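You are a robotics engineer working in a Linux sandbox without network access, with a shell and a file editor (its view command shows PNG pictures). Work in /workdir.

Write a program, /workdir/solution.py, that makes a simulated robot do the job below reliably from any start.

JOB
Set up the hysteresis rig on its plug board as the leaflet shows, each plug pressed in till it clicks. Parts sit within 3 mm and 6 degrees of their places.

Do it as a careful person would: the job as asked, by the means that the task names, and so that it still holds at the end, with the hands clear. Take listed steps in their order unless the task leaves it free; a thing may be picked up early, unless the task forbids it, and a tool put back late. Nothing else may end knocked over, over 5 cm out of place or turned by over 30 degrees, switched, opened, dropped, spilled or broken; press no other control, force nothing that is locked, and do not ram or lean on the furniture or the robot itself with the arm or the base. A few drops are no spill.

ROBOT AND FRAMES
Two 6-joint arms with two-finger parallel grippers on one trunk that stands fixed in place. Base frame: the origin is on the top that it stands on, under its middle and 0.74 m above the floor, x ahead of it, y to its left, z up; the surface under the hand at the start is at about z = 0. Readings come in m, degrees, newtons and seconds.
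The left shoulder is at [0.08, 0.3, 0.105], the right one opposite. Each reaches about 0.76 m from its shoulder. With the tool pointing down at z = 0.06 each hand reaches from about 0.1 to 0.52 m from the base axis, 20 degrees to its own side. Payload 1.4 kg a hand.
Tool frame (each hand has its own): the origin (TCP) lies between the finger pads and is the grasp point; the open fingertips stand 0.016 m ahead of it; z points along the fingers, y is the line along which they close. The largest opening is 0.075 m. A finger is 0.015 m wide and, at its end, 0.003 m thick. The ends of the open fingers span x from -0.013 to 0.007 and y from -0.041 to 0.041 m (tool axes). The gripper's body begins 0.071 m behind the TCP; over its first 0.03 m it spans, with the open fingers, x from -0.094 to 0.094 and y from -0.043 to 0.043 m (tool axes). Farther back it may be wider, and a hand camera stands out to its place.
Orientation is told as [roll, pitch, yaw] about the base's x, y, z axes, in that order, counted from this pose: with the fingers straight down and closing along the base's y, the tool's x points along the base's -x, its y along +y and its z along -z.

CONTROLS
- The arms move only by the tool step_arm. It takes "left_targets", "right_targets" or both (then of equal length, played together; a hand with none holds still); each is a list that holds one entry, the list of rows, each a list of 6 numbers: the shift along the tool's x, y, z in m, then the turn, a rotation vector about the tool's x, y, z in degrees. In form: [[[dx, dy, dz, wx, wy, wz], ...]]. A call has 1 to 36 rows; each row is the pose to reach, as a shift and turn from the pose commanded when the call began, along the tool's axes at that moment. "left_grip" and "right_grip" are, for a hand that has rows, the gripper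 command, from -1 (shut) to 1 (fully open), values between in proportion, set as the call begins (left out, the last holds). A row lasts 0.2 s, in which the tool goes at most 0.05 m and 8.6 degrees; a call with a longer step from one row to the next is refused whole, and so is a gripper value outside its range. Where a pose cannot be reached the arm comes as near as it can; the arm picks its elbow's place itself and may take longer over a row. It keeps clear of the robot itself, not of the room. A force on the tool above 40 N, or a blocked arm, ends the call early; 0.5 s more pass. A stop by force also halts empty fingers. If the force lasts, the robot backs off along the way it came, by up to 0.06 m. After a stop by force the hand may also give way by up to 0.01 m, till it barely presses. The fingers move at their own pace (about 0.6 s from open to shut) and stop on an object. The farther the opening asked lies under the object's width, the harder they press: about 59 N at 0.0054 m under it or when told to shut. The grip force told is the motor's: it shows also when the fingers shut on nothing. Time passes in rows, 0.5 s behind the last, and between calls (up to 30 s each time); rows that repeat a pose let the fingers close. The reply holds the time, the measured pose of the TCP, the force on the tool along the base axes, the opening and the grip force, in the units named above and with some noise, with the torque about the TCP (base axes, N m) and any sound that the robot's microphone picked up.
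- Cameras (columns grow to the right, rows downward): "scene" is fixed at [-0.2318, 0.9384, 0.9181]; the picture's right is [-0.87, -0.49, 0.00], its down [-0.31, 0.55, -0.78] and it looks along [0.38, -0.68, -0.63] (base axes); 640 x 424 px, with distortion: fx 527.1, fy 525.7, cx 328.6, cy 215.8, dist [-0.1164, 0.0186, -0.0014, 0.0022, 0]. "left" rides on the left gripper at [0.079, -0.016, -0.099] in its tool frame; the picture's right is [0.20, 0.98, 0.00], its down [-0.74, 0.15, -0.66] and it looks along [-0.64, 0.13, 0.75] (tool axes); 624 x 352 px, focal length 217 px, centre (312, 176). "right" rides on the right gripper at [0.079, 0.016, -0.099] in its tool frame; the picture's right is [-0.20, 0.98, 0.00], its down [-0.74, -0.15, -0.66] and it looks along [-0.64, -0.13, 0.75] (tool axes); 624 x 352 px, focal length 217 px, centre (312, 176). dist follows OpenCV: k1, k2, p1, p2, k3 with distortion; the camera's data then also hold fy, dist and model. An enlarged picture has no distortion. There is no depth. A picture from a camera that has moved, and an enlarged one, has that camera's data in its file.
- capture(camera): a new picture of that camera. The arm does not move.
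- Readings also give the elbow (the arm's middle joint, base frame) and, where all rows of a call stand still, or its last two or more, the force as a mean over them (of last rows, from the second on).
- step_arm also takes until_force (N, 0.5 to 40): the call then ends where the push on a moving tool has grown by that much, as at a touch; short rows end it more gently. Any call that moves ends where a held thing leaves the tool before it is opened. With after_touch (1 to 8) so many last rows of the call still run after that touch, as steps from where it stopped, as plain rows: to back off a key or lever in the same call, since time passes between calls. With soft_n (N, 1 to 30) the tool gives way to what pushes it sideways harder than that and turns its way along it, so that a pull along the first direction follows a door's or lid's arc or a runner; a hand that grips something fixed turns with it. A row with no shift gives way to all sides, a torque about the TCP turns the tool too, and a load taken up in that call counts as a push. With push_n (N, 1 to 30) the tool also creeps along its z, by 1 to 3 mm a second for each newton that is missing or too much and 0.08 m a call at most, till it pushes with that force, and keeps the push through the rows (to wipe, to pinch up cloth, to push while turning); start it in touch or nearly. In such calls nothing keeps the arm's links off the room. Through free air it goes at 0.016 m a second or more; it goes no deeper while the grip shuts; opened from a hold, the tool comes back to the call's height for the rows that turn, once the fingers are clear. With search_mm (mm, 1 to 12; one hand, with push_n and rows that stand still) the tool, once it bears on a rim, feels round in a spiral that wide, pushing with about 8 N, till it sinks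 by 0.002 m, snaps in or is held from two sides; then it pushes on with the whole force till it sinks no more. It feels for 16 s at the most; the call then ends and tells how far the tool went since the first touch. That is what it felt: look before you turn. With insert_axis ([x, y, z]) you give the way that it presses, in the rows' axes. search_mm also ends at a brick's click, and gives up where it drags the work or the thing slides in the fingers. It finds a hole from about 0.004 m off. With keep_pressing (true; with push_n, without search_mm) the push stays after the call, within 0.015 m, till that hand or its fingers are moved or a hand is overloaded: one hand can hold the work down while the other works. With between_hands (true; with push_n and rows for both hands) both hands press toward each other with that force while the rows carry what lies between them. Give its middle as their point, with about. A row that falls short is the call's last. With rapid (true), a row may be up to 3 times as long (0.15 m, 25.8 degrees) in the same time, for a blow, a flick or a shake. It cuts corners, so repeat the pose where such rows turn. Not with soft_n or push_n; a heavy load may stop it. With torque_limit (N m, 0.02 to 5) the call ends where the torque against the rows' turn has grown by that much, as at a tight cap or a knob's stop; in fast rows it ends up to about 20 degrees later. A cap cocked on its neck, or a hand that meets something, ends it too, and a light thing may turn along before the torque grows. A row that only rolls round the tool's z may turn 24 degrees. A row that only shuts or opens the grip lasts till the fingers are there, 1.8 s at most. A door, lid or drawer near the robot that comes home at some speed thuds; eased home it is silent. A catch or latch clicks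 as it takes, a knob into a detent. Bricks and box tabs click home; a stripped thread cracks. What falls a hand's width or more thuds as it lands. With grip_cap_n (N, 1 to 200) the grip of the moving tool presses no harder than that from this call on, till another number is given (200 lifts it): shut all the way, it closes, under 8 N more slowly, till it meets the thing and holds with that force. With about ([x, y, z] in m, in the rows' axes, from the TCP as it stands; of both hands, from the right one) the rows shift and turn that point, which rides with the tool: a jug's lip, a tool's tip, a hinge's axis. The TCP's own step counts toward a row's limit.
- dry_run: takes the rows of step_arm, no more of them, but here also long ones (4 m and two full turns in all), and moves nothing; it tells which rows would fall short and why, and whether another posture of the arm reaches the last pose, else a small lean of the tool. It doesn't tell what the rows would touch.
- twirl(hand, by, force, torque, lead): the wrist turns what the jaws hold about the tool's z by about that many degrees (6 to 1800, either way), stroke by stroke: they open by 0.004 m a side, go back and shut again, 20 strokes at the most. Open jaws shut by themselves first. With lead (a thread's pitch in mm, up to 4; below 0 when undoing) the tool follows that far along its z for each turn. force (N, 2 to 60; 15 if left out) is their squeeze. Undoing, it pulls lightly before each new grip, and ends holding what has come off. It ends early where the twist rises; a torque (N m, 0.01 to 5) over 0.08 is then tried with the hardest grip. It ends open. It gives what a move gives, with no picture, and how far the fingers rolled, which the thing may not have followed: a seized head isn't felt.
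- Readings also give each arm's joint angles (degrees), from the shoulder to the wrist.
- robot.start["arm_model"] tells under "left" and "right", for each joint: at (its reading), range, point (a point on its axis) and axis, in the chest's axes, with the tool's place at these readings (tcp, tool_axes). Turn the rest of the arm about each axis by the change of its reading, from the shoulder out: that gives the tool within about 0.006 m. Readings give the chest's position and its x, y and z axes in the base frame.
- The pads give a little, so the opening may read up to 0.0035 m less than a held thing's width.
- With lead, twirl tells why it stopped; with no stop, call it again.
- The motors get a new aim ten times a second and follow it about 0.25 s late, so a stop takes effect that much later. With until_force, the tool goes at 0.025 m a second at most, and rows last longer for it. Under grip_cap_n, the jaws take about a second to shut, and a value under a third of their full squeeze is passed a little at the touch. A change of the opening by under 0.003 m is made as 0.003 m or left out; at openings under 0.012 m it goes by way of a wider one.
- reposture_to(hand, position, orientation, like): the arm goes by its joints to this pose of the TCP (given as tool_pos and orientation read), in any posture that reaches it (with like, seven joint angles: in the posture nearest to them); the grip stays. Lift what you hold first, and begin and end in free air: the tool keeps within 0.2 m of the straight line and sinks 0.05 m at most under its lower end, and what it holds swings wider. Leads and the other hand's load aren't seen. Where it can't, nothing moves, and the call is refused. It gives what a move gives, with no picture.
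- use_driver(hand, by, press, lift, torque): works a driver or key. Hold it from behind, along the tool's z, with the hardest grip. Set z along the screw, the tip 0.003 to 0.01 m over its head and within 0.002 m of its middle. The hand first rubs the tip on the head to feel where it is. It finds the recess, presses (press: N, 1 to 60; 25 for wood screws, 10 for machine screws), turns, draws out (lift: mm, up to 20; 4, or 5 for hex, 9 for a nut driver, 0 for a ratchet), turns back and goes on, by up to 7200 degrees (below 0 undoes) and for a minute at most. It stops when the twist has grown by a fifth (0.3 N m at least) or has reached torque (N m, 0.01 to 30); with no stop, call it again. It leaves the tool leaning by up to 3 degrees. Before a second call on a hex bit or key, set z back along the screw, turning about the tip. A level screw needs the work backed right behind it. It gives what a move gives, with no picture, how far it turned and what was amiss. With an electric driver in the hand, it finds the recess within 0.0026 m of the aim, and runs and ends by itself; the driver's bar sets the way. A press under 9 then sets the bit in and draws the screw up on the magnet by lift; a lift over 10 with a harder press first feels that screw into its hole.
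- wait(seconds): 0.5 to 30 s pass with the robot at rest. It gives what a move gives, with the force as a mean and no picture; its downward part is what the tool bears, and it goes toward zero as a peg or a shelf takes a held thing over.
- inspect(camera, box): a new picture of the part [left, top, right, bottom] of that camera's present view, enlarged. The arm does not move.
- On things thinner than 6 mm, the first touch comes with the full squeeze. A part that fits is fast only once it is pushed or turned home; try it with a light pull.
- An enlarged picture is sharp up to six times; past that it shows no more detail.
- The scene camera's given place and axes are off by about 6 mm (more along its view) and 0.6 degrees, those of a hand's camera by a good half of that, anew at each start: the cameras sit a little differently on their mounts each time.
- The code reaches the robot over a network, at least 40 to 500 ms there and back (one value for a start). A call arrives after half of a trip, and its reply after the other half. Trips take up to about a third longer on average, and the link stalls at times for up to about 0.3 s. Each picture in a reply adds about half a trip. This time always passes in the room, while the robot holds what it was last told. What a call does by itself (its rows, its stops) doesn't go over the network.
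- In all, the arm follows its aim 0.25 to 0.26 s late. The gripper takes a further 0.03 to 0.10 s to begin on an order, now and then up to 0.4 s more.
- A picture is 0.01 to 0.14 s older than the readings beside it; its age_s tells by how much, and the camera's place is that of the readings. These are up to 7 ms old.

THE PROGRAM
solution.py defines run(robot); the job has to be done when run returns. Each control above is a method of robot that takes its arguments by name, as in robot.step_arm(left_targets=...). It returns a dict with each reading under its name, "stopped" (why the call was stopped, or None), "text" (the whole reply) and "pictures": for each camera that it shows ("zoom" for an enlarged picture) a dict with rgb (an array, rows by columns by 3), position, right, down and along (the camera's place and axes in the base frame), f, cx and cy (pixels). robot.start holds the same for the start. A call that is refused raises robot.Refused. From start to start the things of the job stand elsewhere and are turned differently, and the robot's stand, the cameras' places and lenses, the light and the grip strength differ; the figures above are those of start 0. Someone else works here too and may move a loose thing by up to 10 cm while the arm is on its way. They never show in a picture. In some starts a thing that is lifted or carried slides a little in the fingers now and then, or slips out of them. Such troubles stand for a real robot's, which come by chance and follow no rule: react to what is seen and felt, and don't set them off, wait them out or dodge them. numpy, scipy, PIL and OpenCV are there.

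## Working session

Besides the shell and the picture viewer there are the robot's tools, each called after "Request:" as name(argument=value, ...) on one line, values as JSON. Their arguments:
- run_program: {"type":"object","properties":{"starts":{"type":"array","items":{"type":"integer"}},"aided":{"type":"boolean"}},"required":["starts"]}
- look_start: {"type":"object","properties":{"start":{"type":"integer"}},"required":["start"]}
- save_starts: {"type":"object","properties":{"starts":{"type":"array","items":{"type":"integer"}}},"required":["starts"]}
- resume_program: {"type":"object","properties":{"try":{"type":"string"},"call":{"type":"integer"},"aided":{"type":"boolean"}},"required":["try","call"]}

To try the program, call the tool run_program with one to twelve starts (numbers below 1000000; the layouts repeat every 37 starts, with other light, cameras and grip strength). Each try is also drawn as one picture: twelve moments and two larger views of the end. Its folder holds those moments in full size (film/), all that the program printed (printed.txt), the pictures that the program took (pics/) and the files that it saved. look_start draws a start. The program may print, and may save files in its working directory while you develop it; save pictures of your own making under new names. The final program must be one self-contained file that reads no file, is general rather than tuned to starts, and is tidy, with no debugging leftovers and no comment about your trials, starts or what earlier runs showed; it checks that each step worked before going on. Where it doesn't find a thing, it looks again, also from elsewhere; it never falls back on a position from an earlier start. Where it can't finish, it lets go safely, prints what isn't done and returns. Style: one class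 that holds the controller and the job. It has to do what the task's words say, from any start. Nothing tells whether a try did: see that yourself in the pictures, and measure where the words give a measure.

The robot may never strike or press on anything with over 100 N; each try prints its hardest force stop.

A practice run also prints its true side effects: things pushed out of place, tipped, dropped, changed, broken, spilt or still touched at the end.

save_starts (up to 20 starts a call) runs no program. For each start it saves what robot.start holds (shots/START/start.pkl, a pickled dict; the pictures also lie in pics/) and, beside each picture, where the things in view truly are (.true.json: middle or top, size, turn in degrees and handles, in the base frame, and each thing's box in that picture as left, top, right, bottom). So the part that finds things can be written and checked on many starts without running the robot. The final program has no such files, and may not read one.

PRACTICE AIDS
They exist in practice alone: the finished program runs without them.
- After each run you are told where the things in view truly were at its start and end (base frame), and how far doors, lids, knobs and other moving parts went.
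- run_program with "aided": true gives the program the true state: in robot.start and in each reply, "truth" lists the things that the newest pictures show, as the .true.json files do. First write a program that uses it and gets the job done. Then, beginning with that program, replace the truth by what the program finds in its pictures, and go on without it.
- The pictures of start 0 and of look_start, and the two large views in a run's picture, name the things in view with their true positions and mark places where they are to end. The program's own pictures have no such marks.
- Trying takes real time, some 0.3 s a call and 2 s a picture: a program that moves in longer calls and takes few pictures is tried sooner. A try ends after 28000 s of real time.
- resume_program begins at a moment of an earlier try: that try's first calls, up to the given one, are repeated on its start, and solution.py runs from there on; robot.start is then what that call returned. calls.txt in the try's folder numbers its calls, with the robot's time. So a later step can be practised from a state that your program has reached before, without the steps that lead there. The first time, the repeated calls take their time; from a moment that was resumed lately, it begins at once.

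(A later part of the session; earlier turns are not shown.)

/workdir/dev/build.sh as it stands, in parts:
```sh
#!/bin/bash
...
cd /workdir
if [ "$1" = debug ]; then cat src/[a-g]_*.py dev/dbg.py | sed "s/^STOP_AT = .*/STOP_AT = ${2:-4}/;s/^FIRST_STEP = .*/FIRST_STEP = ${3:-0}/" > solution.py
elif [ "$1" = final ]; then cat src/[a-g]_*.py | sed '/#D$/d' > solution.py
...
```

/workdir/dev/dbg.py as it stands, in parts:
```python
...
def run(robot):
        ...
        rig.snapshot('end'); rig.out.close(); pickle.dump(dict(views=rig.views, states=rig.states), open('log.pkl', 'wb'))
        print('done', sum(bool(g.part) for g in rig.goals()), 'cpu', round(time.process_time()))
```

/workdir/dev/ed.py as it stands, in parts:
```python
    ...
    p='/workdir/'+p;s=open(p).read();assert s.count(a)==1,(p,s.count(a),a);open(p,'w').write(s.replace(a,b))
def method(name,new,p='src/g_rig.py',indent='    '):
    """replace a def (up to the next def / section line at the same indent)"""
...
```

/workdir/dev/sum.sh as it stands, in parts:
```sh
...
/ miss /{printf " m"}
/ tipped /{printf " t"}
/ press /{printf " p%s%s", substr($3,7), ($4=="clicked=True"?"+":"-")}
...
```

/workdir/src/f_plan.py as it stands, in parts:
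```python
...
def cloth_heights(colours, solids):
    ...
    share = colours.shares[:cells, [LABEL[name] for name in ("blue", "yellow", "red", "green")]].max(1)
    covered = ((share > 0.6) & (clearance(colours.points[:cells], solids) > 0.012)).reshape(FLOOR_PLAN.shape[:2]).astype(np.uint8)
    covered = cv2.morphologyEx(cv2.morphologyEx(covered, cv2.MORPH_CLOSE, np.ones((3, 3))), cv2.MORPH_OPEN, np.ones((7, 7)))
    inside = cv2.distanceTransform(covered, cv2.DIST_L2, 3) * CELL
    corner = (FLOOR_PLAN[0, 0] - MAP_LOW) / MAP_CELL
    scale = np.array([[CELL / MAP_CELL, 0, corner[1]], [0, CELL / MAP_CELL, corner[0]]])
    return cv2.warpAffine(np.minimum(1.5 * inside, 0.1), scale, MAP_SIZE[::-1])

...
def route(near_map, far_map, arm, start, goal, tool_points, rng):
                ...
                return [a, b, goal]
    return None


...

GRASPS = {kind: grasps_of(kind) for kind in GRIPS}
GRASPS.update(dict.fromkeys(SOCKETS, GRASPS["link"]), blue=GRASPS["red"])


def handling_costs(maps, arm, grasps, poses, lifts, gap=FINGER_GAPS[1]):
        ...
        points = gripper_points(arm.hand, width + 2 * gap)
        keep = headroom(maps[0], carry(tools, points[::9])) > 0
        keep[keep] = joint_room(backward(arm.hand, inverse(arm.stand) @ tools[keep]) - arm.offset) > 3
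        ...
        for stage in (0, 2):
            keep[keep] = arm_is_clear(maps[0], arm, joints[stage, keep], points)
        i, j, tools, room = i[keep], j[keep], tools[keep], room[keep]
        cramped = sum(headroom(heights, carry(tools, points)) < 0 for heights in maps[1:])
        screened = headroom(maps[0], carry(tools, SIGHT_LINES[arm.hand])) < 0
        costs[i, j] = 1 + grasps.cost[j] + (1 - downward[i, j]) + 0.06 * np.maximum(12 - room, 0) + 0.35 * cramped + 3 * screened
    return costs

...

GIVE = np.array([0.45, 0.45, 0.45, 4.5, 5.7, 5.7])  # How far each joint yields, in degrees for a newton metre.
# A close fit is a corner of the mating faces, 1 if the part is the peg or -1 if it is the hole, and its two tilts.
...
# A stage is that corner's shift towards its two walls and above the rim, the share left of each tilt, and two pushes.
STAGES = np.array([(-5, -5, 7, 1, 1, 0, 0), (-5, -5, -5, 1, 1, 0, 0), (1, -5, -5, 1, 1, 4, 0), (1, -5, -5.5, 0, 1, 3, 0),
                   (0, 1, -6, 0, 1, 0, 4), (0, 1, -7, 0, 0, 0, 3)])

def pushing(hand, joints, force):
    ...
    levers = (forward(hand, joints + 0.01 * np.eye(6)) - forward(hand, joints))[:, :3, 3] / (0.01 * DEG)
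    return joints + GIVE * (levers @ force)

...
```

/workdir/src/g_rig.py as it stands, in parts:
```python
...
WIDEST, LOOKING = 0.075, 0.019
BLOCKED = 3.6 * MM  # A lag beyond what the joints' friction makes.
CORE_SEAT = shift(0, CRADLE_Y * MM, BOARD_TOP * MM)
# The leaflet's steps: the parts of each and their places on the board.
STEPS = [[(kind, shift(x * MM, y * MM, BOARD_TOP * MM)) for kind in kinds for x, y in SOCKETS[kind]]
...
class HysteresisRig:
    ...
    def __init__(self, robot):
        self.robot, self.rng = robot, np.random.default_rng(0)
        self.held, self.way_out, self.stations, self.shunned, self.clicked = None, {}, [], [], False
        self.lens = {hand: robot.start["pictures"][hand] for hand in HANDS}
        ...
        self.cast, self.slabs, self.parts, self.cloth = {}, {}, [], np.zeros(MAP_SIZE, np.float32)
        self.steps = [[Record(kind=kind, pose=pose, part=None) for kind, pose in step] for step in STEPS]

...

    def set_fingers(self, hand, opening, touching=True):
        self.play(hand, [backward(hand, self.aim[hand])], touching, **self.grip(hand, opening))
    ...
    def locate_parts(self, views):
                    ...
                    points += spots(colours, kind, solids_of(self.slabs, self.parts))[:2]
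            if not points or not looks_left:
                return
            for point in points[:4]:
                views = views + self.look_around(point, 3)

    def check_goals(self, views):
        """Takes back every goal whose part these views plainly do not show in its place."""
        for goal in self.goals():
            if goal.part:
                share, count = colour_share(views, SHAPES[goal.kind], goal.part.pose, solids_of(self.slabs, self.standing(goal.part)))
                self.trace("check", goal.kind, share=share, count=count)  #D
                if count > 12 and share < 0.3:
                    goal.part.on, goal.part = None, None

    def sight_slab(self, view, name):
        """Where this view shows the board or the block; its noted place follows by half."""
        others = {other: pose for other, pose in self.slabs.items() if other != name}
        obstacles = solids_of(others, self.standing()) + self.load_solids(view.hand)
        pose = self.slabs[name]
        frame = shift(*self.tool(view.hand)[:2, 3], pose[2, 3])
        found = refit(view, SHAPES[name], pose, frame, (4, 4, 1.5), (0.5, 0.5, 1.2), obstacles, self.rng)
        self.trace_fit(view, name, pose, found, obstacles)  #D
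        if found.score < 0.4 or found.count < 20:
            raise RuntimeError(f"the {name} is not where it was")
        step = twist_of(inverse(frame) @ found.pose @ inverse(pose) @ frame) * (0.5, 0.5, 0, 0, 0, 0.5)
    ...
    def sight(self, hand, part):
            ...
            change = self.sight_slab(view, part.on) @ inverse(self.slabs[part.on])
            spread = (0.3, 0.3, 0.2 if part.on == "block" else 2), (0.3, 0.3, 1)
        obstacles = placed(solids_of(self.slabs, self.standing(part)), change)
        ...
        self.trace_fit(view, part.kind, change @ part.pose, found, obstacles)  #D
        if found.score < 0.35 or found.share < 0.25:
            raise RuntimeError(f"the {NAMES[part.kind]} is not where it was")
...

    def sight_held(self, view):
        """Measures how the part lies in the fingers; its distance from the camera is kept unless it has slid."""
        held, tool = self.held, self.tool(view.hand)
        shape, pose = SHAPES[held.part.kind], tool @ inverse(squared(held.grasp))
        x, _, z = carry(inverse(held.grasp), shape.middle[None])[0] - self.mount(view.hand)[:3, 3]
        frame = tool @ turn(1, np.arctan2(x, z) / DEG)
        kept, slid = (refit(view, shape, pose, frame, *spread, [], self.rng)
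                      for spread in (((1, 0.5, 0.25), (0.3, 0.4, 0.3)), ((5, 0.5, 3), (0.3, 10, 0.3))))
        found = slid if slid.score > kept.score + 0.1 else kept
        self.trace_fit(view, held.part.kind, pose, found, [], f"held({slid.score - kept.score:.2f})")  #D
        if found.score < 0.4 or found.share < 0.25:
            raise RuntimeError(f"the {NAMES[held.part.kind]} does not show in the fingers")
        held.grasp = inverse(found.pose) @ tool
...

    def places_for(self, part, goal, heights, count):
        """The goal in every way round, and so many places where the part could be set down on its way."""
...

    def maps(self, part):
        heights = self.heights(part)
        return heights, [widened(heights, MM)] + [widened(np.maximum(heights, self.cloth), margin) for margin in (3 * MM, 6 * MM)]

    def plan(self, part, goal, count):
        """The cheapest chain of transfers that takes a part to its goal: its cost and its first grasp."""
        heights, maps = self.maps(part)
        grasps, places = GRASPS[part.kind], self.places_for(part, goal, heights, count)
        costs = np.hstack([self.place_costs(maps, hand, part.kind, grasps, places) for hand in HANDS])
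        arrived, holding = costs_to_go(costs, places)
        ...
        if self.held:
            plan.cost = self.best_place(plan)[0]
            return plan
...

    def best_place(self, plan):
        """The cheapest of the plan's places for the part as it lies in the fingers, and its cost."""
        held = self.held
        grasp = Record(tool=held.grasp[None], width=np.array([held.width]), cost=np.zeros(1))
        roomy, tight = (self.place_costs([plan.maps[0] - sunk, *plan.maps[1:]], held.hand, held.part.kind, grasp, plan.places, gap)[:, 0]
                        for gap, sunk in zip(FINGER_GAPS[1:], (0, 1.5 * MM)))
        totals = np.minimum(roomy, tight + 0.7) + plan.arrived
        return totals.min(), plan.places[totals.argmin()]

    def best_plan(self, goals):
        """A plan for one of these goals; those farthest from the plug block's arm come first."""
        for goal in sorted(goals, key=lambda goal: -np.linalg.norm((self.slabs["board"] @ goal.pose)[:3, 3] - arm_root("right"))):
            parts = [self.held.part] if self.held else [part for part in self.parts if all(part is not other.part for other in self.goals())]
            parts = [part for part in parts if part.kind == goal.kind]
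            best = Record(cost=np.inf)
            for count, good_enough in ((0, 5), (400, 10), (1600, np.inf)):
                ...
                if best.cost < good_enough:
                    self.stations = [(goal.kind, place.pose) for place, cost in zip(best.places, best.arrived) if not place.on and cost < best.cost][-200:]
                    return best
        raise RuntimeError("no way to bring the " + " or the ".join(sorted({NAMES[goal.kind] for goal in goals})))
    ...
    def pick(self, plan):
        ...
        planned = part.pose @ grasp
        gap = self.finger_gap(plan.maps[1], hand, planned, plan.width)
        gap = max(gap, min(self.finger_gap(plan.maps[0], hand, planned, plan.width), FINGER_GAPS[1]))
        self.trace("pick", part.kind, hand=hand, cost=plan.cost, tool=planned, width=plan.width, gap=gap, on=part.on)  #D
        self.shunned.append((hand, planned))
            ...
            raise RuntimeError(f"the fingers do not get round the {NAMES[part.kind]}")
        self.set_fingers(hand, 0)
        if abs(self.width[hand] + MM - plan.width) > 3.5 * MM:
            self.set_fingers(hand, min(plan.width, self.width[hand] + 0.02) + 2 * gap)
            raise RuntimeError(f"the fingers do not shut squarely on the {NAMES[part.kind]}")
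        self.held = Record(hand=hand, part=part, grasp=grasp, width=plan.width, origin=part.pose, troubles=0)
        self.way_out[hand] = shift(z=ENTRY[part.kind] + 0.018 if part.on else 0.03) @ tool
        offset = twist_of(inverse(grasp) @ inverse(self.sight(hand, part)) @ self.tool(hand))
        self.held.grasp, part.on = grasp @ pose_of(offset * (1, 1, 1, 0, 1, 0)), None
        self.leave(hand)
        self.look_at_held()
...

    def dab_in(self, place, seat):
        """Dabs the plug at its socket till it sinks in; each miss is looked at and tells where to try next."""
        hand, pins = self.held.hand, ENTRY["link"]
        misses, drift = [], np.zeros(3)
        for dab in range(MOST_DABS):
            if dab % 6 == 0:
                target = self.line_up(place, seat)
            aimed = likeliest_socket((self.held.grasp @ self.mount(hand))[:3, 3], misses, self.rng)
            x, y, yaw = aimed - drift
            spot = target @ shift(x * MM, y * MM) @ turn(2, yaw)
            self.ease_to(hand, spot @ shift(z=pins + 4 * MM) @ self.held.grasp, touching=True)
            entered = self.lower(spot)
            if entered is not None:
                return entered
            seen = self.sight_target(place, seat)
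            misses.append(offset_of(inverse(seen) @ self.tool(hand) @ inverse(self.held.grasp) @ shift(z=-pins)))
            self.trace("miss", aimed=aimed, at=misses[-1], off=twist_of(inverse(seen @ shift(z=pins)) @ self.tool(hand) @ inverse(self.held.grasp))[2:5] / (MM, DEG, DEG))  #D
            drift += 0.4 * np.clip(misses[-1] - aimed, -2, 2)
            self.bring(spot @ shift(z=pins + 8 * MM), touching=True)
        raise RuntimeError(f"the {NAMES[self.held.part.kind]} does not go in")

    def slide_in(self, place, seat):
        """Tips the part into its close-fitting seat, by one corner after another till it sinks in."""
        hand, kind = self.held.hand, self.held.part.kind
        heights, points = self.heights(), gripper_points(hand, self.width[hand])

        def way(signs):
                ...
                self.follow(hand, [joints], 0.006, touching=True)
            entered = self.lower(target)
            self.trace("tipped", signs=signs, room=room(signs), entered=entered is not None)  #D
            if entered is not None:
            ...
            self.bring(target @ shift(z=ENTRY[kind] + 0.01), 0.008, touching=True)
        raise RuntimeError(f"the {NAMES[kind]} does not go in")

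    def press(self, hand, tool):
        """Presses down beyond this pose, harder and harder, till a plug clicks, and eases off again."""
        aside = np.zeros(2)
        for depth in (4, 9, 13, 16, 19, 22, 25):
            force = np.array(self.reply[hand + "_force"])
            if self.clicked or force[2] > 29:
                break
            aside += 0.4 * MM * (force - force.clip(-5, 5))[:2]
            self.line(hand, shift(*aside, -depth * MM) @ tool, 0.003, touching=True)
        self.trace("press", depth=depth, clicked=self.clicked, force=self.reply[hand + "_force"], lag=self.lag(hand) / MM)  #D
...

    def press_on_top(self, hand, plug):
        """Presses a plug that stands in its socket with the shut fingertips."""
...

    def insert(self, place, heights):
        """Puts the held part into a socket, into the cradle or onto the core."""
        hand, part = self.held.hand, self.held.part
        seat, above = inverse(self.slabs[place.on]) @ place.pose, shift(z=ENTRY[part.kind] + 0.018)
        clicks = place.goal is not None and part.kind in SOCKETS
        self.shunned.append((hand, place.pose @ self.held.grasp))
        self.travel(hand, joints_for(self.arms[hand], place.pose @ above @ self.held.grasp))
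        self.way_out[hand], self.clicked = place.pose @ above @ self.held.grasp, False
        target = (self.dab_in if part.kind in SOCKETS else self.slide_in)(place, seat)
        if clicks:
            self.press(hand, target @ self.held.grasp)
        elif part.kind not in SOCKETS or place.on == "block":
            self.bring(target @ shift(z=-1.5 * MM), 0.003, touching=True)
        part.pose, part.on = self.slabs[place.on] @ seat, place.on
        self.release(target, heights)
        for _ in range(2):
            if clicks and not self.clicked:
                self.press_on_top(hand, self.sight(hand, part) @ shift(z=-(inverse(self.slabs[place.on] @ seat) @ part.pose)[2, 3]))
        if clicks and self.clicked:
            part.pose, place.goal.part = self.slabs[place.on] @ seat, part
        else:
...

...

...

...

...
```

View /workdir/viz/f.png

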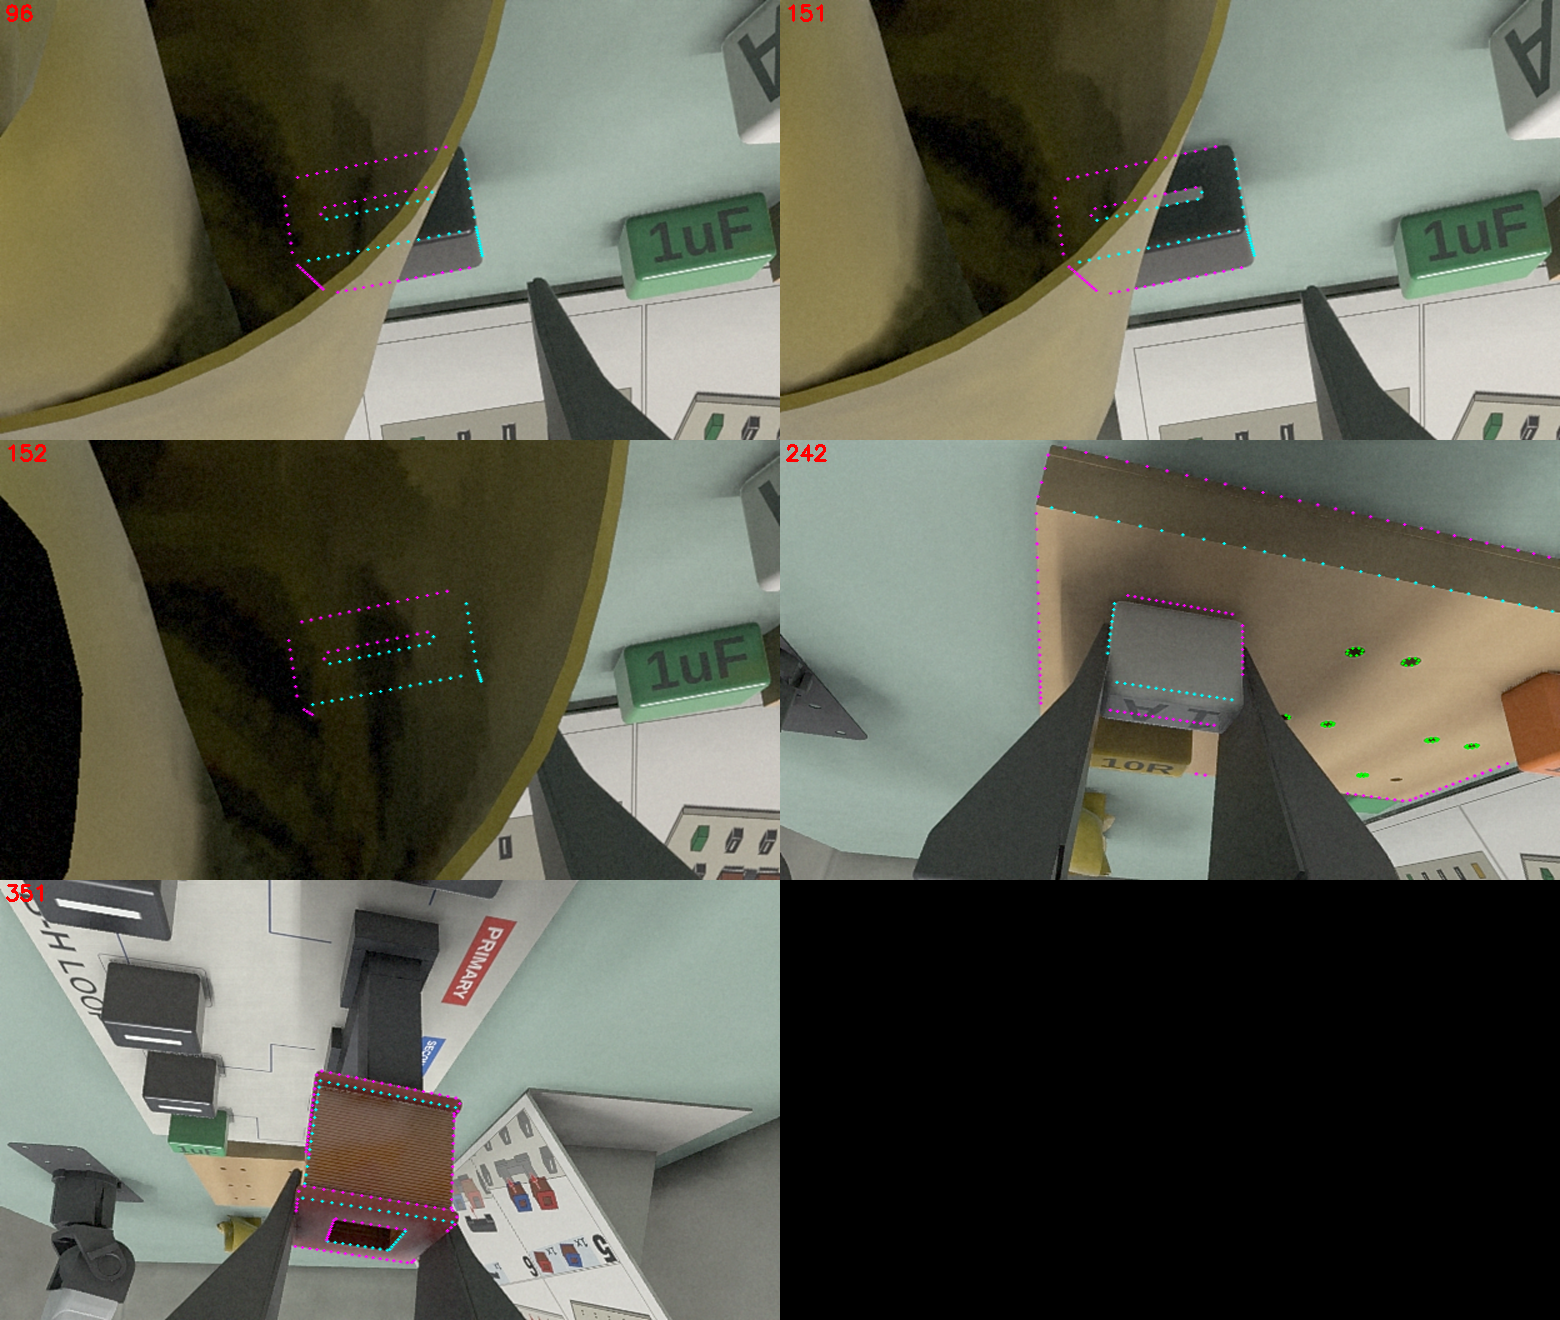

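```bash
cd /workdir; cat > dev/c6.py <<'E'
exec(open('/workdir/dev/rl.py').read())
ims=[]
for run,ks in (('032_start2',(96,151,152)),('032_start6',()),('032_start5',()),('032_start1',())):
    L=loadrun(run);st=next(s for s in L['states'] if s['tag']=='parts')
    c=cv2.imdecode(st['cloth'],0).astype('f4')/1000
    h=height_map(FIXTURES+leaflet_solids(st['slabs']['leaflet'])+solids_of({k:v for k,v in st['slabs'].items() if k!='leaflet'},[Record(**p) for p in st['parts']]))
    im=np.dstack([np.clip(h*2500,0,255),np.clip(c*2500+60*(c>0),0,255),np.clip(h*2500,0,255)]).astype('u1')
    for k in ks:
        v=L['views'][k];print(k,v['pose'][:3,3],v['tool'][:3,3],'cloth at cam',c[tuple(((v['pose'][:2,3]-MAP_LOW)/MM).astype(int))])
        for p,col in ((v['pose'],(0,0,255)),(v['tool'],(255,255,255))): cv2.circle(im,tuple(((p[:2,3]-MAP_LOW)/MM).astype(int)[::-1].tolist()),6,col,-1)
    ims.append(cv2.resize(im[300:1000,250:1750][::-1,::-1],None,fx=.5,fy=.5))
ims.append(cv2.resize(cv2.imread(rundir('032_start2')+'/pics/000_scene.png'),(750,350)) if os.path.exists(rundir('032_start2')+'/pics/000_scene.png') else ims[0])
v=getview(loadrun('032_start2'),29);ims.append(cv2.resize(v.rgb[...,::-1],(750,350)))
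mont(ims,2,'f')
E
export OMP_NUM_THREADS=1; python dev/c6.py
```

```text
96 [ 0.16 -0.44  0.06] [ 0.29 -0.44  0.05] cloth at cam 0.0
151 [ 0.16 -0.44  0.07] [ 0.29 -0.44  0.05] cloth at cam 0.0
152 [ 0.17 -0.44  0.05] [ 0.31 -0.44  0.04] cloth at cam 0.0
```

View /workdir/viz/f.png

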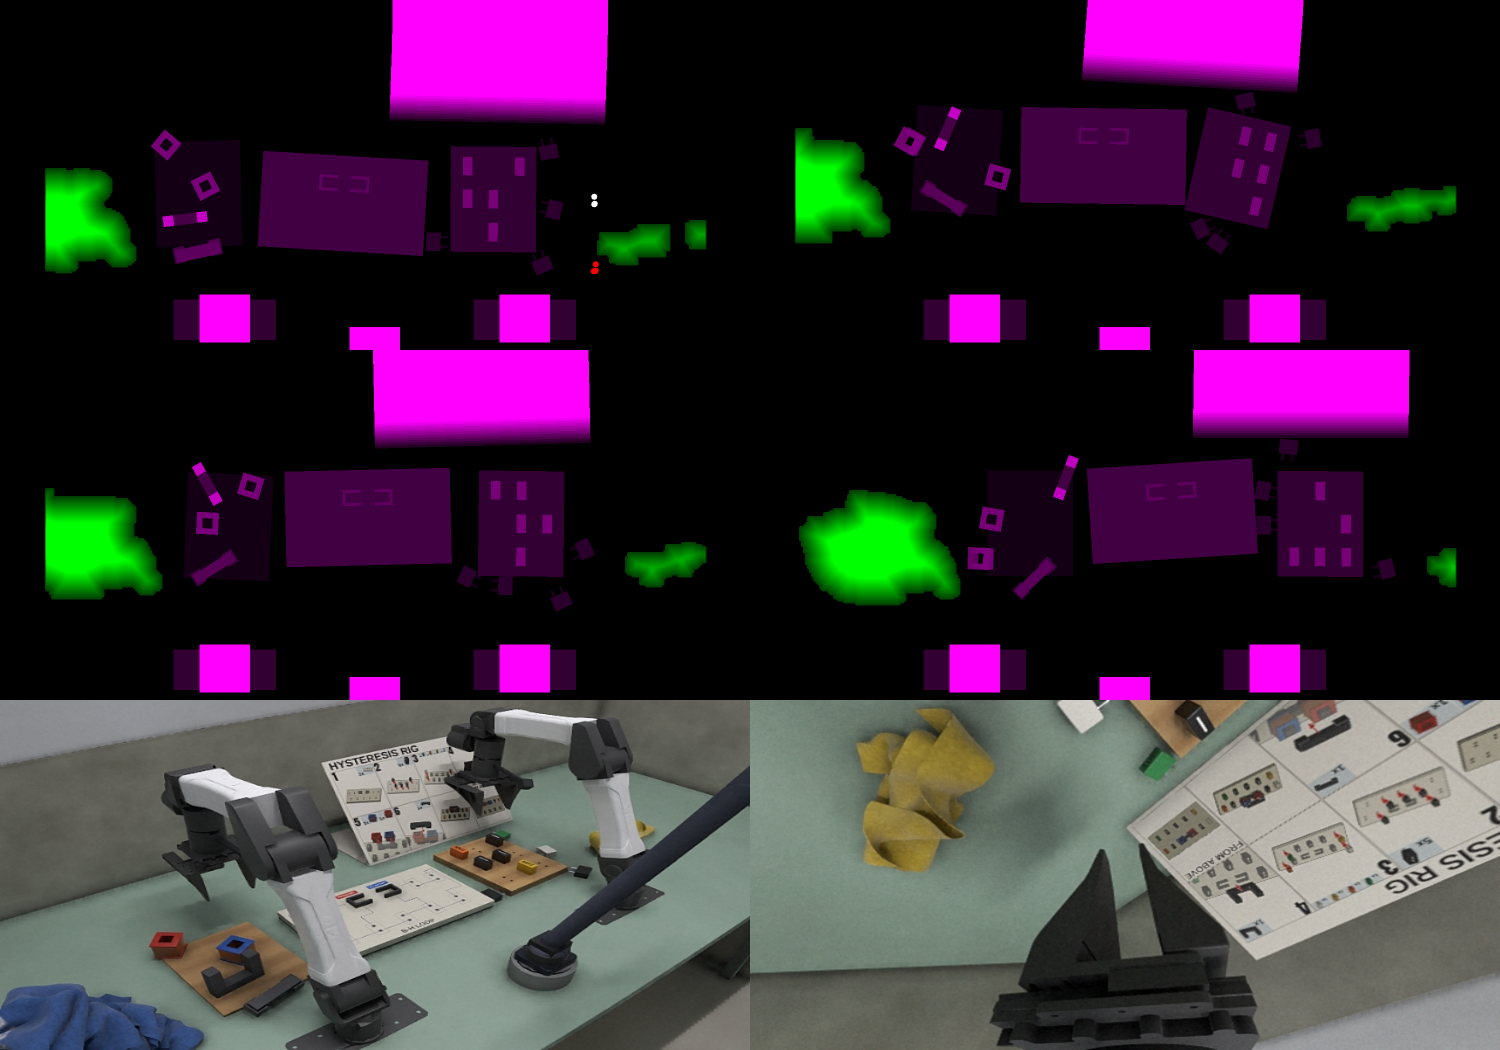

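```bash
cd /workdir; cat > /tmp/e1.py <<'E'
exec(open('/workdir/dev/ed.py').read())
P='src/f_plan.py';G='src/g_rig.py'
# ---- feed-forward
sub(P,"GIVE = np.array([0.45, 0.45, 0.45, 4.5, 5.7, 5.7])  # How far each joint yields, in degrees for a newton metre.",
"GIVE = np.array([0.16, 0.16, 0.16, 4.5, 4.5, 4.5])  # How far each joint yields, in degrees for a newton metre.\nFLEX = 0.17 * MM  # How far the links bend for a newton, unseen by the readings.")
sub(P,"""(1, -5, -5, 1, 1, 4, 0), (1, -5, -5.5, 0, 1, 3, 0),
                   (0, 1, -6, 0, 1, 0, 4), (0, 1, -7, 0, 0, 0, 3)])""","""(3, -5, -5, 1, 1, 5, 0), (2, -5, -5.5, 0, 1, 4, 0),
                   (0, 3, -6, 0, 1, 0, 5), (0, 2, -7, 0, 0, 0, 4)])""")
sub(P,"    return joints + GIVE * (levers @ force)","    return np.clip(joints + GIVE * (levers @ force), np.minimum(joints, JOINT_LOW), np.maximum(joints, JOINT_HIGH))")
method('squared','''def between_pads(grasp, planned):
    """The grasp as the shut fingers make it: it differs from the planned one only within the plane of the pads."""
    return planned @ pose_of(twist_of(inverse(planned) @ grasp) * (1, 0, 1, 0, 1, 0))''',P,'')
# ---- cloth
sub(P,"covered = ((share > 0.6)","covered = ((share > 0.5)")
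sub(P,"""    inside = cv2.distanceTransform(covered, cv2.DIST_L2, 3) * CELL
""","""    inside = cv2.distanceTransform(cv2.dilate(covered, cv2.getStructuringElement(cv2.MORPH_ELLIPSE, (11, 11))), cv2.DIST_L2, 3) * CELL
""")
sub(P,"np.minimum(1.5 * inside, 0.1)","np.minimum(6 * inside, np.minimum(0.045 + 0.5 * inside, 0.09))")
sub(P,"""        keep = headroom(maps[0], carry(tools, points[::9])) > 0""","""        keep = headroom(maps.tight, carry(tools, points[::9])) > 0""")
sub(P,"arm_is_clear(maps[0], arm, joints[stage, keep], points)","arm_is_clear(maps.tight, arm, joints[stage, keep], points)")
sub(P,"""        cramped = sum(headroom(heights, carry(tools, points)) < 0 for heights in maps[1:])
        screened = headroom(maps[0], carry(tools, SIGHT_LINES[arm.hand])) < 0
        costs[i, j] = 1 + grasps.cost[j] + (1 - downward[i, j]) + 0.06 * np.maximum(12 - room, 0) + 0.35 * cramped + 3 * screened
""","""        body, sight = carry(tools, points), carry(tools, SIGHT_LINES[arm.hand])
        hindrances = (0.35, maps.roomy, body), (0.35, maps.wide, body), (3, maps.tight, sight), (1.5, maps.cloth, body), (3, maps.cloth, sight)
        costs[i, j] = (1 + grasps.cost[j] + (1 - downward[i, j]) + 0.06 * np.maximum(12 - room, 0)
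                       + sum(cost * (headroom(heights, spots) < 0) for cost, heights, spots in hindrances))
""")
sub(P,'''GRASPS = {kind: grasps_of(kind) for kind in GRIPS}
GRASPS.update(dict.fromkeys(SOCKETS, GRASPS["link"]), blue=GRASPS["red"])
''','''def pokes():
    """The tool's poses in a plug's frame in which the shut fingertips bear on the middle of its top."""
    tools = np.array([shift(z=0.028) @ turn(2, yaw) @ turn(1, 180 + lean) @ shift(-np.interp(lean, (-5, 5), (-5, 7)) * MM, 0, -0.016)
                      for yaw in range(0, 360, 15) for lean in np.arange(-45, 46, 7.5)])
    return Record(tool=tools, width=np.zeros(len(tools)), cost=3 * (1 + tools[:, 2, 2]))


GRASPS = {kind: grasps_of(kind) for kind in GRIPS}
GRASPS.update(dict.fromkeys(SOCKETS, GRASPS["link"]), blue=GRASPS["red"])
POKES = pokes()
''')
# ---- rig
sub(G,"Record(kind=kind, pose=pose, part=None)","Record(kind=kind, pose=pose, part=None, home=False)")
sub(G,"""BLOCKED = 3.6 * MM  # A lag beyond what the joints' friction makes.
""","""BLOCKED = 3.6 * MM  # A lag beyond what the joints' friction makes.
PROUD = 2.4 * MM  # How high a plug stands in its socket before it clicks.
""")
sub(G,"""    def set_fingers(self""",'''    def bear(self, hand, tool, force):
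        """Bears down at a pose with about so many newtons; every joint is sent ahead by what it will yield."""
        joints = joints_for(self.arms[hand], shift(z=-force * FLEX) @ tool)
        self.follow(hand, [pushing(hand, joints, np.array([0, 0, -force]))], 0.006, touching=True)

    def set_fingers(self''')
sub(G,"""            if not points or not looks_left:
                return
            for point in points[:4]:
                views = views + self.look_around(point, 3)
""",'''            if not points or not looks_left:
                break
            for point in points[:4]:
                views = views + self.look_around(point, 3)
        for part in self.loose_parts():
            self.claim(part)

    def loose_parts(self):
        return [part for part in self.standing() if all(part is not goal.part for goal in self.goals())]

    def ways_round(self, goal):
        """The poses in which a part meets this goal."""
        return self.slabs["board"] @ goal.pose @ turn(2, np.arange(0, 360, 90 if goal.kind in COILS else 180))

    def claim(self, part):
        """Notes that a part is in its place if it is; a plug is home only once it has clicked."""
        plug = part.kind in SOCKETS
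        for goal in self.goals():
            for pose in self.ways_round(goal) if goal.kind == part.kind and not goal.part else ():
                miss = inverse(pose) @ part.pose
                distance, angle = apart(shift(z=np.clip(miss[2, 3], 0, 0.012 * plug)), miss)
                if distance < 2.5 * MM and angle < 5:
                    goal.part, goal.home, part.on = part, not plug, "board"
''')
sub(G,"goal.part.on, goal.part = None, None","goal.part.on, goal.part, goal.home = None, None, False")
sub(G,'''            spread = (0.3, 0.3, 0.2 if part.on == "block" else 2), (0.3, 0.3, 1)''','''            spread = (0.3, 0.3, 0.4 if part.on == "block" else 3), (0.3, 0.3, 1)''')
sub(G,"if found.score < 0.35 or found.share < 0.25:","if found.score < 0.3 or found.share < 0.15:")
method('sight_held','''    def sight_held(self, view):
        """Measures how the part lies in the fingers: it keeps its distance from the camera, or has slid downwards."""
        held, tool = self.held, self.tool(view.hand)
        shape, pose = SHAPES[held.part.kind], tool @ inverse(between_pads(held.grasp, held.planned))
        sight = carry(inverse(held.grasp), shape.middle[None])[0] - self.mount(view.hand)[:3, 3]
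        kept, slid = (refit(view, shape, pose, tool @ turn(1, np.arctan2(axis[0], axis[2]) / DEG), *spread, [], self.rng)
                      for axis, spread in ((sight, ((1, 0.5, 0.25), (0.3, 0.4, 0.3))), (tool[2], ((0.5, 0.5, 5), (0.3, 10, 0.3)))))
        found = slid if slid.score > kept.score + 0.12 else kept
        self.trace_fit(view, held.part.kind, pose, found, [], f"held({slid.score - kept.score:.2f})")  #D
        if found.score < 0.35:
            raise RuntimeError(f"the {NAMES[held.part.kind]} does not show in the fingers")
        held.grasp = inverse(found.pose) @ tool''')
method('places_for','''    def places_for(self, part, goal, maps, count):
        """The goal in every way round, and so many places where the part could be set down on its way."""
        places = [Record(pose=pose, on="board", goal=goal, extra=0) for pose in (self.ways_round(goal) if goal else ())]
        if count and goal and part.kind in SOCKETS:
            places += [Record(pose=seat @ turn(2, way), on=name, goal=None, extra=1)
                       for name, seat in plug_seats(self.slabs) for way in (0, 180)
                       if name == "block" and all(apart(seat, other.pose)[0] > 0.03 for other in self.standing(part))]
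        if count:
            centre = self.tool(self.held.hand)[:3, 3] if self.held else middle_of(part)
            rests = list(resting_places(part.kind, np.maximum(maps.exact, maps.cloth), centre, count, self.rng))
            places += [Record(pose=pose, on=None, goal=None, extra=0.5) for pose in self.stations.get(part.kind, []) + rests]
        return places''')
method('maps','''    def maps(self, part):
        """Height maps of everything but this part, with more and more room kept round the things."""
        exact = self.heights(part)
        return Record(exact=exact, tight=widened(exact, MM), roomy=widened(exact, 3 * MM), wide=widened(exact, 6 * MM), cloth=self.cloth)''')
sub(G,"""        heights, maps = self.maps(part)
        grasps, places = GRASPS[part.kind], self.places_for(part, goal, heights, count)
""","""        maps = self.maps(part)
        grasps, places = GRASPS[part.kind], self.places_for(part, goal, maps, count)
""")
method('best_place','''    def best_place(self, plan):
        """The cheapest of the plan's places for the part as it lies in the fingers, and its cost."""
        held = self.held
        grasp = Record(tool=held.grasp[None], width=np.array([held.width]), cost=np.zeros(1))
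        lowered = Record(**{**vars(plan.maps), "tight": plan.maps.tight - 1.5 * MM})
        roomy, tight = (self.place_costs(maps, held.hand, held.part.kind, grasp, plan.places, gap)[:, 0]
                        for maps, gap in zip((plan.maps, lowered), FINGER_GAPS[1:]))
        totals = np.minimum(roomy, tight + 0.7) + plan.arrived
        totals[[held.doubted and place.on is not None for place in plan.places]] = np.inf
        return totals.min(), plan.places[totals.argmin()]''')
sub(G,"""            parts = [self.held.part] if self.held else [part for part in self.parts if all(part is not other.part for other in self.goals())]
            parts = [part for part in parts if part.kind == goal.kind]
""","""            parts = [part for part in ([self.held.part] if self.held else self.loose_parts()) if part.kind == goal.kind]
""")
sub(G,"""                    self.stations = [(goal.kind, place.pose) for place, cost in zip(best.places, best.arrived) if not place.on and cost < best.cost][-200:]
""","""                    useful = [place.pose for place, cost in zip(best.places, best.arrived) if not place.on and cost < best.cost]
                    self.stations = {goal.kind: useful[-200:]}
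""")
sub(G,"self.stations, self.shunned, self.clicked = None, {}, [], [], False","self.stations, self.shunned, self.clicked = None, {}, {}, [], False")
sub(G,"""        gap = self.finger_gap(plan.maps[1], hand, planned, plan.width)
        gap = max(gap, min(self.finger_gap(plan.maps[0], hand, planned, plan.width), FINGER_GAPS[1]))
""","""        gap = self.finger_gap(plan.maps.roomy, hand, planned, plan.width)
        gap = max(gap, min(self.finger_gap(plan.maps.tight, hand, planned, plan.width), FINGER_GAPS[1]))
""")
sub(G,"""        self.set_fingers(hand, 0)
        if abs(self.width[hand] + MM - plan.width) > 3.5 * MM:""","""        measured = between_pads(inverse(self.sight(hand, part)) @ self.tool(hand), grasp)
        self.set_fingers(hand, 0)
        if abs(self.width[hand] + MM - plan.width) > 3.5 * MM:""")
sub(G,"""        self.held = Record(hand=hand, part=part, grasp=grasp, width=plan.width, origin=part.pose, troubles=0)
        self.way_out[hand] = shift(z=ENTRY[part.kind] + 0.018 if part.on else 0.03) @ tool
        offset = twist_of(inverse(grasp) @ inverse(self.sight(hand, part)) @ self.tool(hand))
        self.held.grasp, part.on = grasp @ pose_of(offset * (1, 1, 1, 0, 1, 0)), None
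""","""        self.held = Record(hand=hand, part=part, grasp=measured, planned=grasp, width=plan.width, origin=part.pose, troubles=0, doubted=False)
        self.way_out[hand], part.on = shift(z=ENTRY[part.kind] + 0.018 if part.on else 0.03) @ tool, None
""")
method('lower','''    def lower(self, target, heights):
        """Lowers the part by these heights over its seat; returns where it went in, or None if it is held up."""
        hand = self.held.hand
        for index, height in enumerate(heights):
            self.bring(target @ shift(z=height), 0.005, touching=True)
            self.trace("feel", height=height / MM, lag=self.lag(hand) / MM)  #D
            if self.lag(hand) > (1.6 * BLOCKED if index else BLOCKED):
                return None
            target = shift(*0.5 * (self.read[hand] - self.aim[hand])[:2, 3]) @ target
        return target''')
method('dab_in','''    def dab_in(self, place, seat):
        """Dabs the plug at its socket till it sinks in; each miss is looked at and tells where to try next."""
        hand, pins = self.held.hand, ENTRY["link"]
        misses, drift = [], np.zeros(3)
        for dab in range(MOST_DABS):
            if dab % 6 == 0:
                target = self.line_up(place, seat)
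            aimed = likeliest_socket((self.held.grasp @ self.mount(hand))[:3, 3], misses, self.rng)
            x, y, yaw = aimed - drift
            spot = target @ shift(x * MM, y * MM) @ turn(2, yaw)
            self.ease_to(hand, spot @ shift(z=pins + 4 * MM) @ self.held.grasp, touching=True)
            entered = self.lower(spot, [pins - 7 * MM])
            if entered is not None:
                return entered
            self.bear(hand, spot @ shift(z=pins - 5 * MM) @ self.held.grasp, 9)
            reached = inverse(self.sight_target(place, seat)) @ self.tool(hand) @ inverse(self.held.grasp) @ shift(z=-pins)
            self.trace("miss" if reached[2, 3] > -4 * MM else "sunk", aimed=aimed, at=offset_of(reached), off=twist_of(reached)[2:5] / (MM, DEG, DEG))  #D
            if reached[2, 3] < -4 * MM:
                return shift(*((self.tool(hand) @ inverse(self.held.grasp))[:2, 3] - spot[:2, 3]) / 2) @ spot
            misses.append(offset_of(reached))
            drift += 0.4 * np.clip(misses[-1] - aimed, -2, 2)
            self.follow(hand, joints_for(self.arms[hand], spot @ np.array([shift(z=pins), shift(z=pins + 8 * MM)]) @ self.held.grasp), 0.02, touching=True)
        return None''')
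sub(G,"            entered = self.lower(target)\n","            entered = self.lower(target, np.linspace(first, 0, 1 + int(np.ceil(first / 0.011 - 0.01))))\n")
sub(G,"""        heights, points = self.heights(), gripper_points(hand, self.width[hand])
""","""        heights, points, first = self.heights(), gripper_points(hand, self.width[hand]), ENTRY[kind] - 7 * MM
""")
sub(G,"""        raise RuntimeError(f"the {NAMES[kind]} does not go in")
""","""        return None
""")
method('press','''    def press(self, hand, tool):
        """Presses down at this pose, harder and harder, till a plug clicks, and eases off again."""
        self.clicked = False
        for force in range(8, 37, 4):
            self.bear(hand, shift(z=PROUD) @ tool, force)
            if self.clicked or self.reply[hand + "_force"][2] > 31:
                break
        self.trace("press", depth=force, clicked=self.clicked, force=self.reply[hand + "_force"], off=dd(tool, self.tool(hand)))  #D
        self.follow(hand, [joints_for(self.arms[hand], tool)], 0.012, touching=True)''')
method('press_on_top','''    def press_home(self, goal):
        """Presses a plug that stands in its socket with the shut fingertips, as nearly from above as an arm can."""
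        plug, maps = goal.part, self.maps(goal.part)
        costs = np.array([self.place_costs(maps, hand, plug.kind, POKES, [plug], 0)[0] for hand in HANDS])
        if costs.min() == np.inf:
            raise RuntimeError(f"no way to press the {NAMES[plug.kind]}")
        hand, poke = HANDS[costs.min(1).argmin()], POKES.tool[costs.min(0).argmin()]
        self.trace("poke", plug.kind, hand=hand, cost=costs.min(), tool=plug.pose @ poke)  #D
        self.shunned.append((hand, plug.pose @ poke))
        self.travel(hand, joints_for(self.arms[hand], plug.pose @ poke @ shift(z=-BACK_OFF)))
        self.way_out[hand] = plug.pose @ poke @ shift(z=-BACK_OFF)
        seen = self.sight(hand, plug)
        self.line(hand, shift(z=0.014) @ seen @ poke, **self.grip(hand, 0))
        self.line(hand, shift(z=2 * MM) @ seen @ poke, 0.008, touching=True)
        self.press(hand, shift(z=-self.height_of(goal)) @ seen @ poke)
        self.line(hand, shift(z=0.014) @ seen @ poke, touching=True)
        self.line(hand, self.way_out.pop(hand), **self.grip(hand, LOOKING))
        self.sight(hand, plug)
        self.trace("poked", clicked=self.clicked, height=self.height_of(goal) / MM)  #D
        goal.home = self.clicked or self.height_of(goal) < 0.4 * PROUD
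        if not goal.home:
            raise RuntimeError(f"the {NAMES[plug.kind]} does not click")

    def height_of(self, goal):
        """How far a goal's part was last seen to stand above its place."""
        return (inverse(self.slabs["board"] @ goal.pose) @ goal.part.pose)[2, 3]''')
method('insert','''    def insert(self, place, heights):
        """Puts the held part into a socket, into the cradle or onto the core; if it will not go in, it stays held."""
        hand, part = self.held.hand, self.held.part
        seat, above = inverse(self.slabs[place.on]) @ place.pose, shift(z=ENTRY[part.kind] + 0.018)
        self.shunned.append((hand, place.pose @ self.held.grasp))
        self.travel(hand, joints_for(self.arms[hand], place.pose @ above @ self.held.grasp))
        self.way_out[hand], self.clicked = place.pose @ above @ self.held.grasp, False
        target = (self.dab_in if part.kind in SOCKETS else self.slide_in)(place, seat)
        if target is not None and place.goal and part.kind in SOCKETS:
            self.press(hand, target @ self.held.grasp)
        elif target is not None:
            self.bring(target @ shift(z=-1.5 * MM), 0.004, touching=True)
        if target is None or self.lag(hand) > 9 * MM:
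            self.trace("REFUSED", part.kind, lag=self.lag(hand) / MM)  #D
            self.held.doubted = True
            return self.leave(hand)
        self.shunned.pop()
        part.pose, part.on = self.slabs[place.on] @ seat, place.on
        if self.clicked:
            place.goal.part, place.goal.home = part, True
        self.release(target, heights)
        if not self.clicked:
            self.sight(hand, part)
            self.claim(part)
        self.trace("placed", part.kind, on=place.on, goal=place.goal and place.goal.home, clicked=self.clicked, miss=twist_of(inverse(self.slabs[place.on] @ seat) @ part.pose) / (MM, MM, MM, DEG, DEG, DEG))  #D''')
sub(G,"(place, plan.maps[1])","(place, plan.maps.roomy)")
sub(G,"""        heights, maps = self.maps(part)
        places = self.places_for(part, None, heights, 1500)
""","""        maps = self.maps(part)
        places = self.places_for(part, None, maps, 1500)
""")
sub(G,"self.lag(hand)) @ pose, maps[0])","self.lag(hand)) @ pose, maps.tight)")
sub(G,"""                step = next((step for step in self.steps if not all(goal.part for goal in step)), None)
                if step:
                    self.transfer([goal for goal in step if not goal.part])
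                    continue
                self.check_goals(self.look_around((self.slabs["board"] @ shift(z=0.05))[:3, 3], 3, 0.3))
                if all(goal.part for goal in self.goals()):
                    break
                raise RuntimeError("a part has left its place")
""","""                if not self.advance():
                    break
""")
sub(G,"""    def work(self):""",'''    def advance(self):
        """Does the next thing that the leaflet asks for; returns False once everything is seen to be in place."""
        for step in self.steps:
            undone = [goal for goal in step if not goal.home]
            standing = [goal for goal in undone if goal.part]
            if standing and not self.held:
                self.press_home(standing[0])
            elif undone:
                self.transfer([goal for goal in undone if not goal.part])
            if undone:
                return True
        self.check_goals(self.look_around((self.slabs["board"] @ shift(z=0.05))[:3, 3], 3, 0.3))
        if not all(goal.home for goal in self.goals()):
            raise RuntimeError("a part has left its place")
        return False

    def work(self):''')
sub(G,"for goal in self.goals() if not goal.part]\n        print","for goal in self.goals() if not goal.home]\n        print")
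sub('dev/dbg.py',"sum(bool(g.part) for g in rig.goals())","sum(bool(g.home) for g in rig.goals())")
E
python /tmp/e1.py && bash dev/build.sh debug 4 0; sed -i 's#/ tipped /{printf " t"}#/ tipped /{printf " t"}\n/ sunk /{printf " s"}\n/ REFUSED /{printf " REFUSED"}\n/ poke /{printf "\\n%s poke %s %s", $1,$3,$5}\n/ poked /{printf " %s", $4}#' dev/sum.sh
export OMP_NUM_THREADS=1; python - <<'E'
exec(open('/workdir/dev/lib.py').read())
for i in (0,3,6,9,12):
    T=POKES.tool[i];print(carry(T,np.array([(-5,0,16),(7,0,16)])*MM)*1000,T[:3,2].round(2),POKES.cost[i].round(2))
E
```

```text
[[ 0.    0.   28.  ]
 [-8.49  0.   19.51]] [ 0.71  0.   -0.71] 0.88
[[  0.     0.    28.  ]
 [-11.09   0.    23.41]] [ 0.38  0.   -0.92] 0.23
[[ 6.  0. 28.]
 [-6.  0. 28.]] [ 0.  0. -1.] 0.0
[[11.09  0.   23.41]
 [ 0.    0.   28.  ]] [-0.38  0.   -0.92] 0.23
[[ 8.49  0.   19.51]
 [ 0.    0.   28.  ]] [-0.71  0.   -0.71] 0.88
```

```bash
cd /workdir; cat > /tmp/e2.py <<'E'
exec(open('/workdir/dev/ed.py').read())
P='src/f_plan.py';G='src/g_rig.py'
sub(P,"np.interp(lean, (-5, 5), (-5, 7))","np.interp(lean, (-5, 5), (7, -5))")
sub(G,"""        self.clicked = False
        for force in range(8, 37, 4):
            self.bear(hand, shift(z=PROUD) @ tool, force)
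            if self.clicked or self.reply[hand + "_force"][2] > 31:
                break
""","""        for force in range(8, 37, 4):
            if not self.clicked and self.reply[hand + "_force"][2] < 31:
                self.bear(hand, shift(z=PROUD) @ tool, force)
                last = force  #D
""")
sub(G,'self.trace("press", depth=force,','self.trace("press", depth=locals().get("last", 0),')
sub(G,"""        self.way_out[hand] = plug.pose @ poke @ shift(z=-BACK_OFF)
""","""        self.way_out[hand], self.clicked = plug.pose @ poke @ shift(z=-BACK_OFF), False
""")
sub(G,"""        target = (self.dab_in if part.kind in SOCKETS else self.slide_in)(place, seat)
        if target is not None and place.goal and part.kind in SOCKETS:
""","""        target = (self.dab_in if part.kind in SOCKETS else self.slide_in)(place, seat)
        clicks = place.goal is not None and part.kind in SOCKETS
        if target is not None and clicks:
""")
sub(G,"""        if self.clicked:
            place.goal.part, place.goal.home = part, True
        self.release(target, heights)
        if not self.clicked:
""","""        if clicks:
            place.goal.part, place.goal.home = part, self.clicked
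        self.release(target, heights)
        if not clicks:
""")
E
python /tmp/e2.py && bash dev/build.sh debug 4 0
```

```text
(no output)
```

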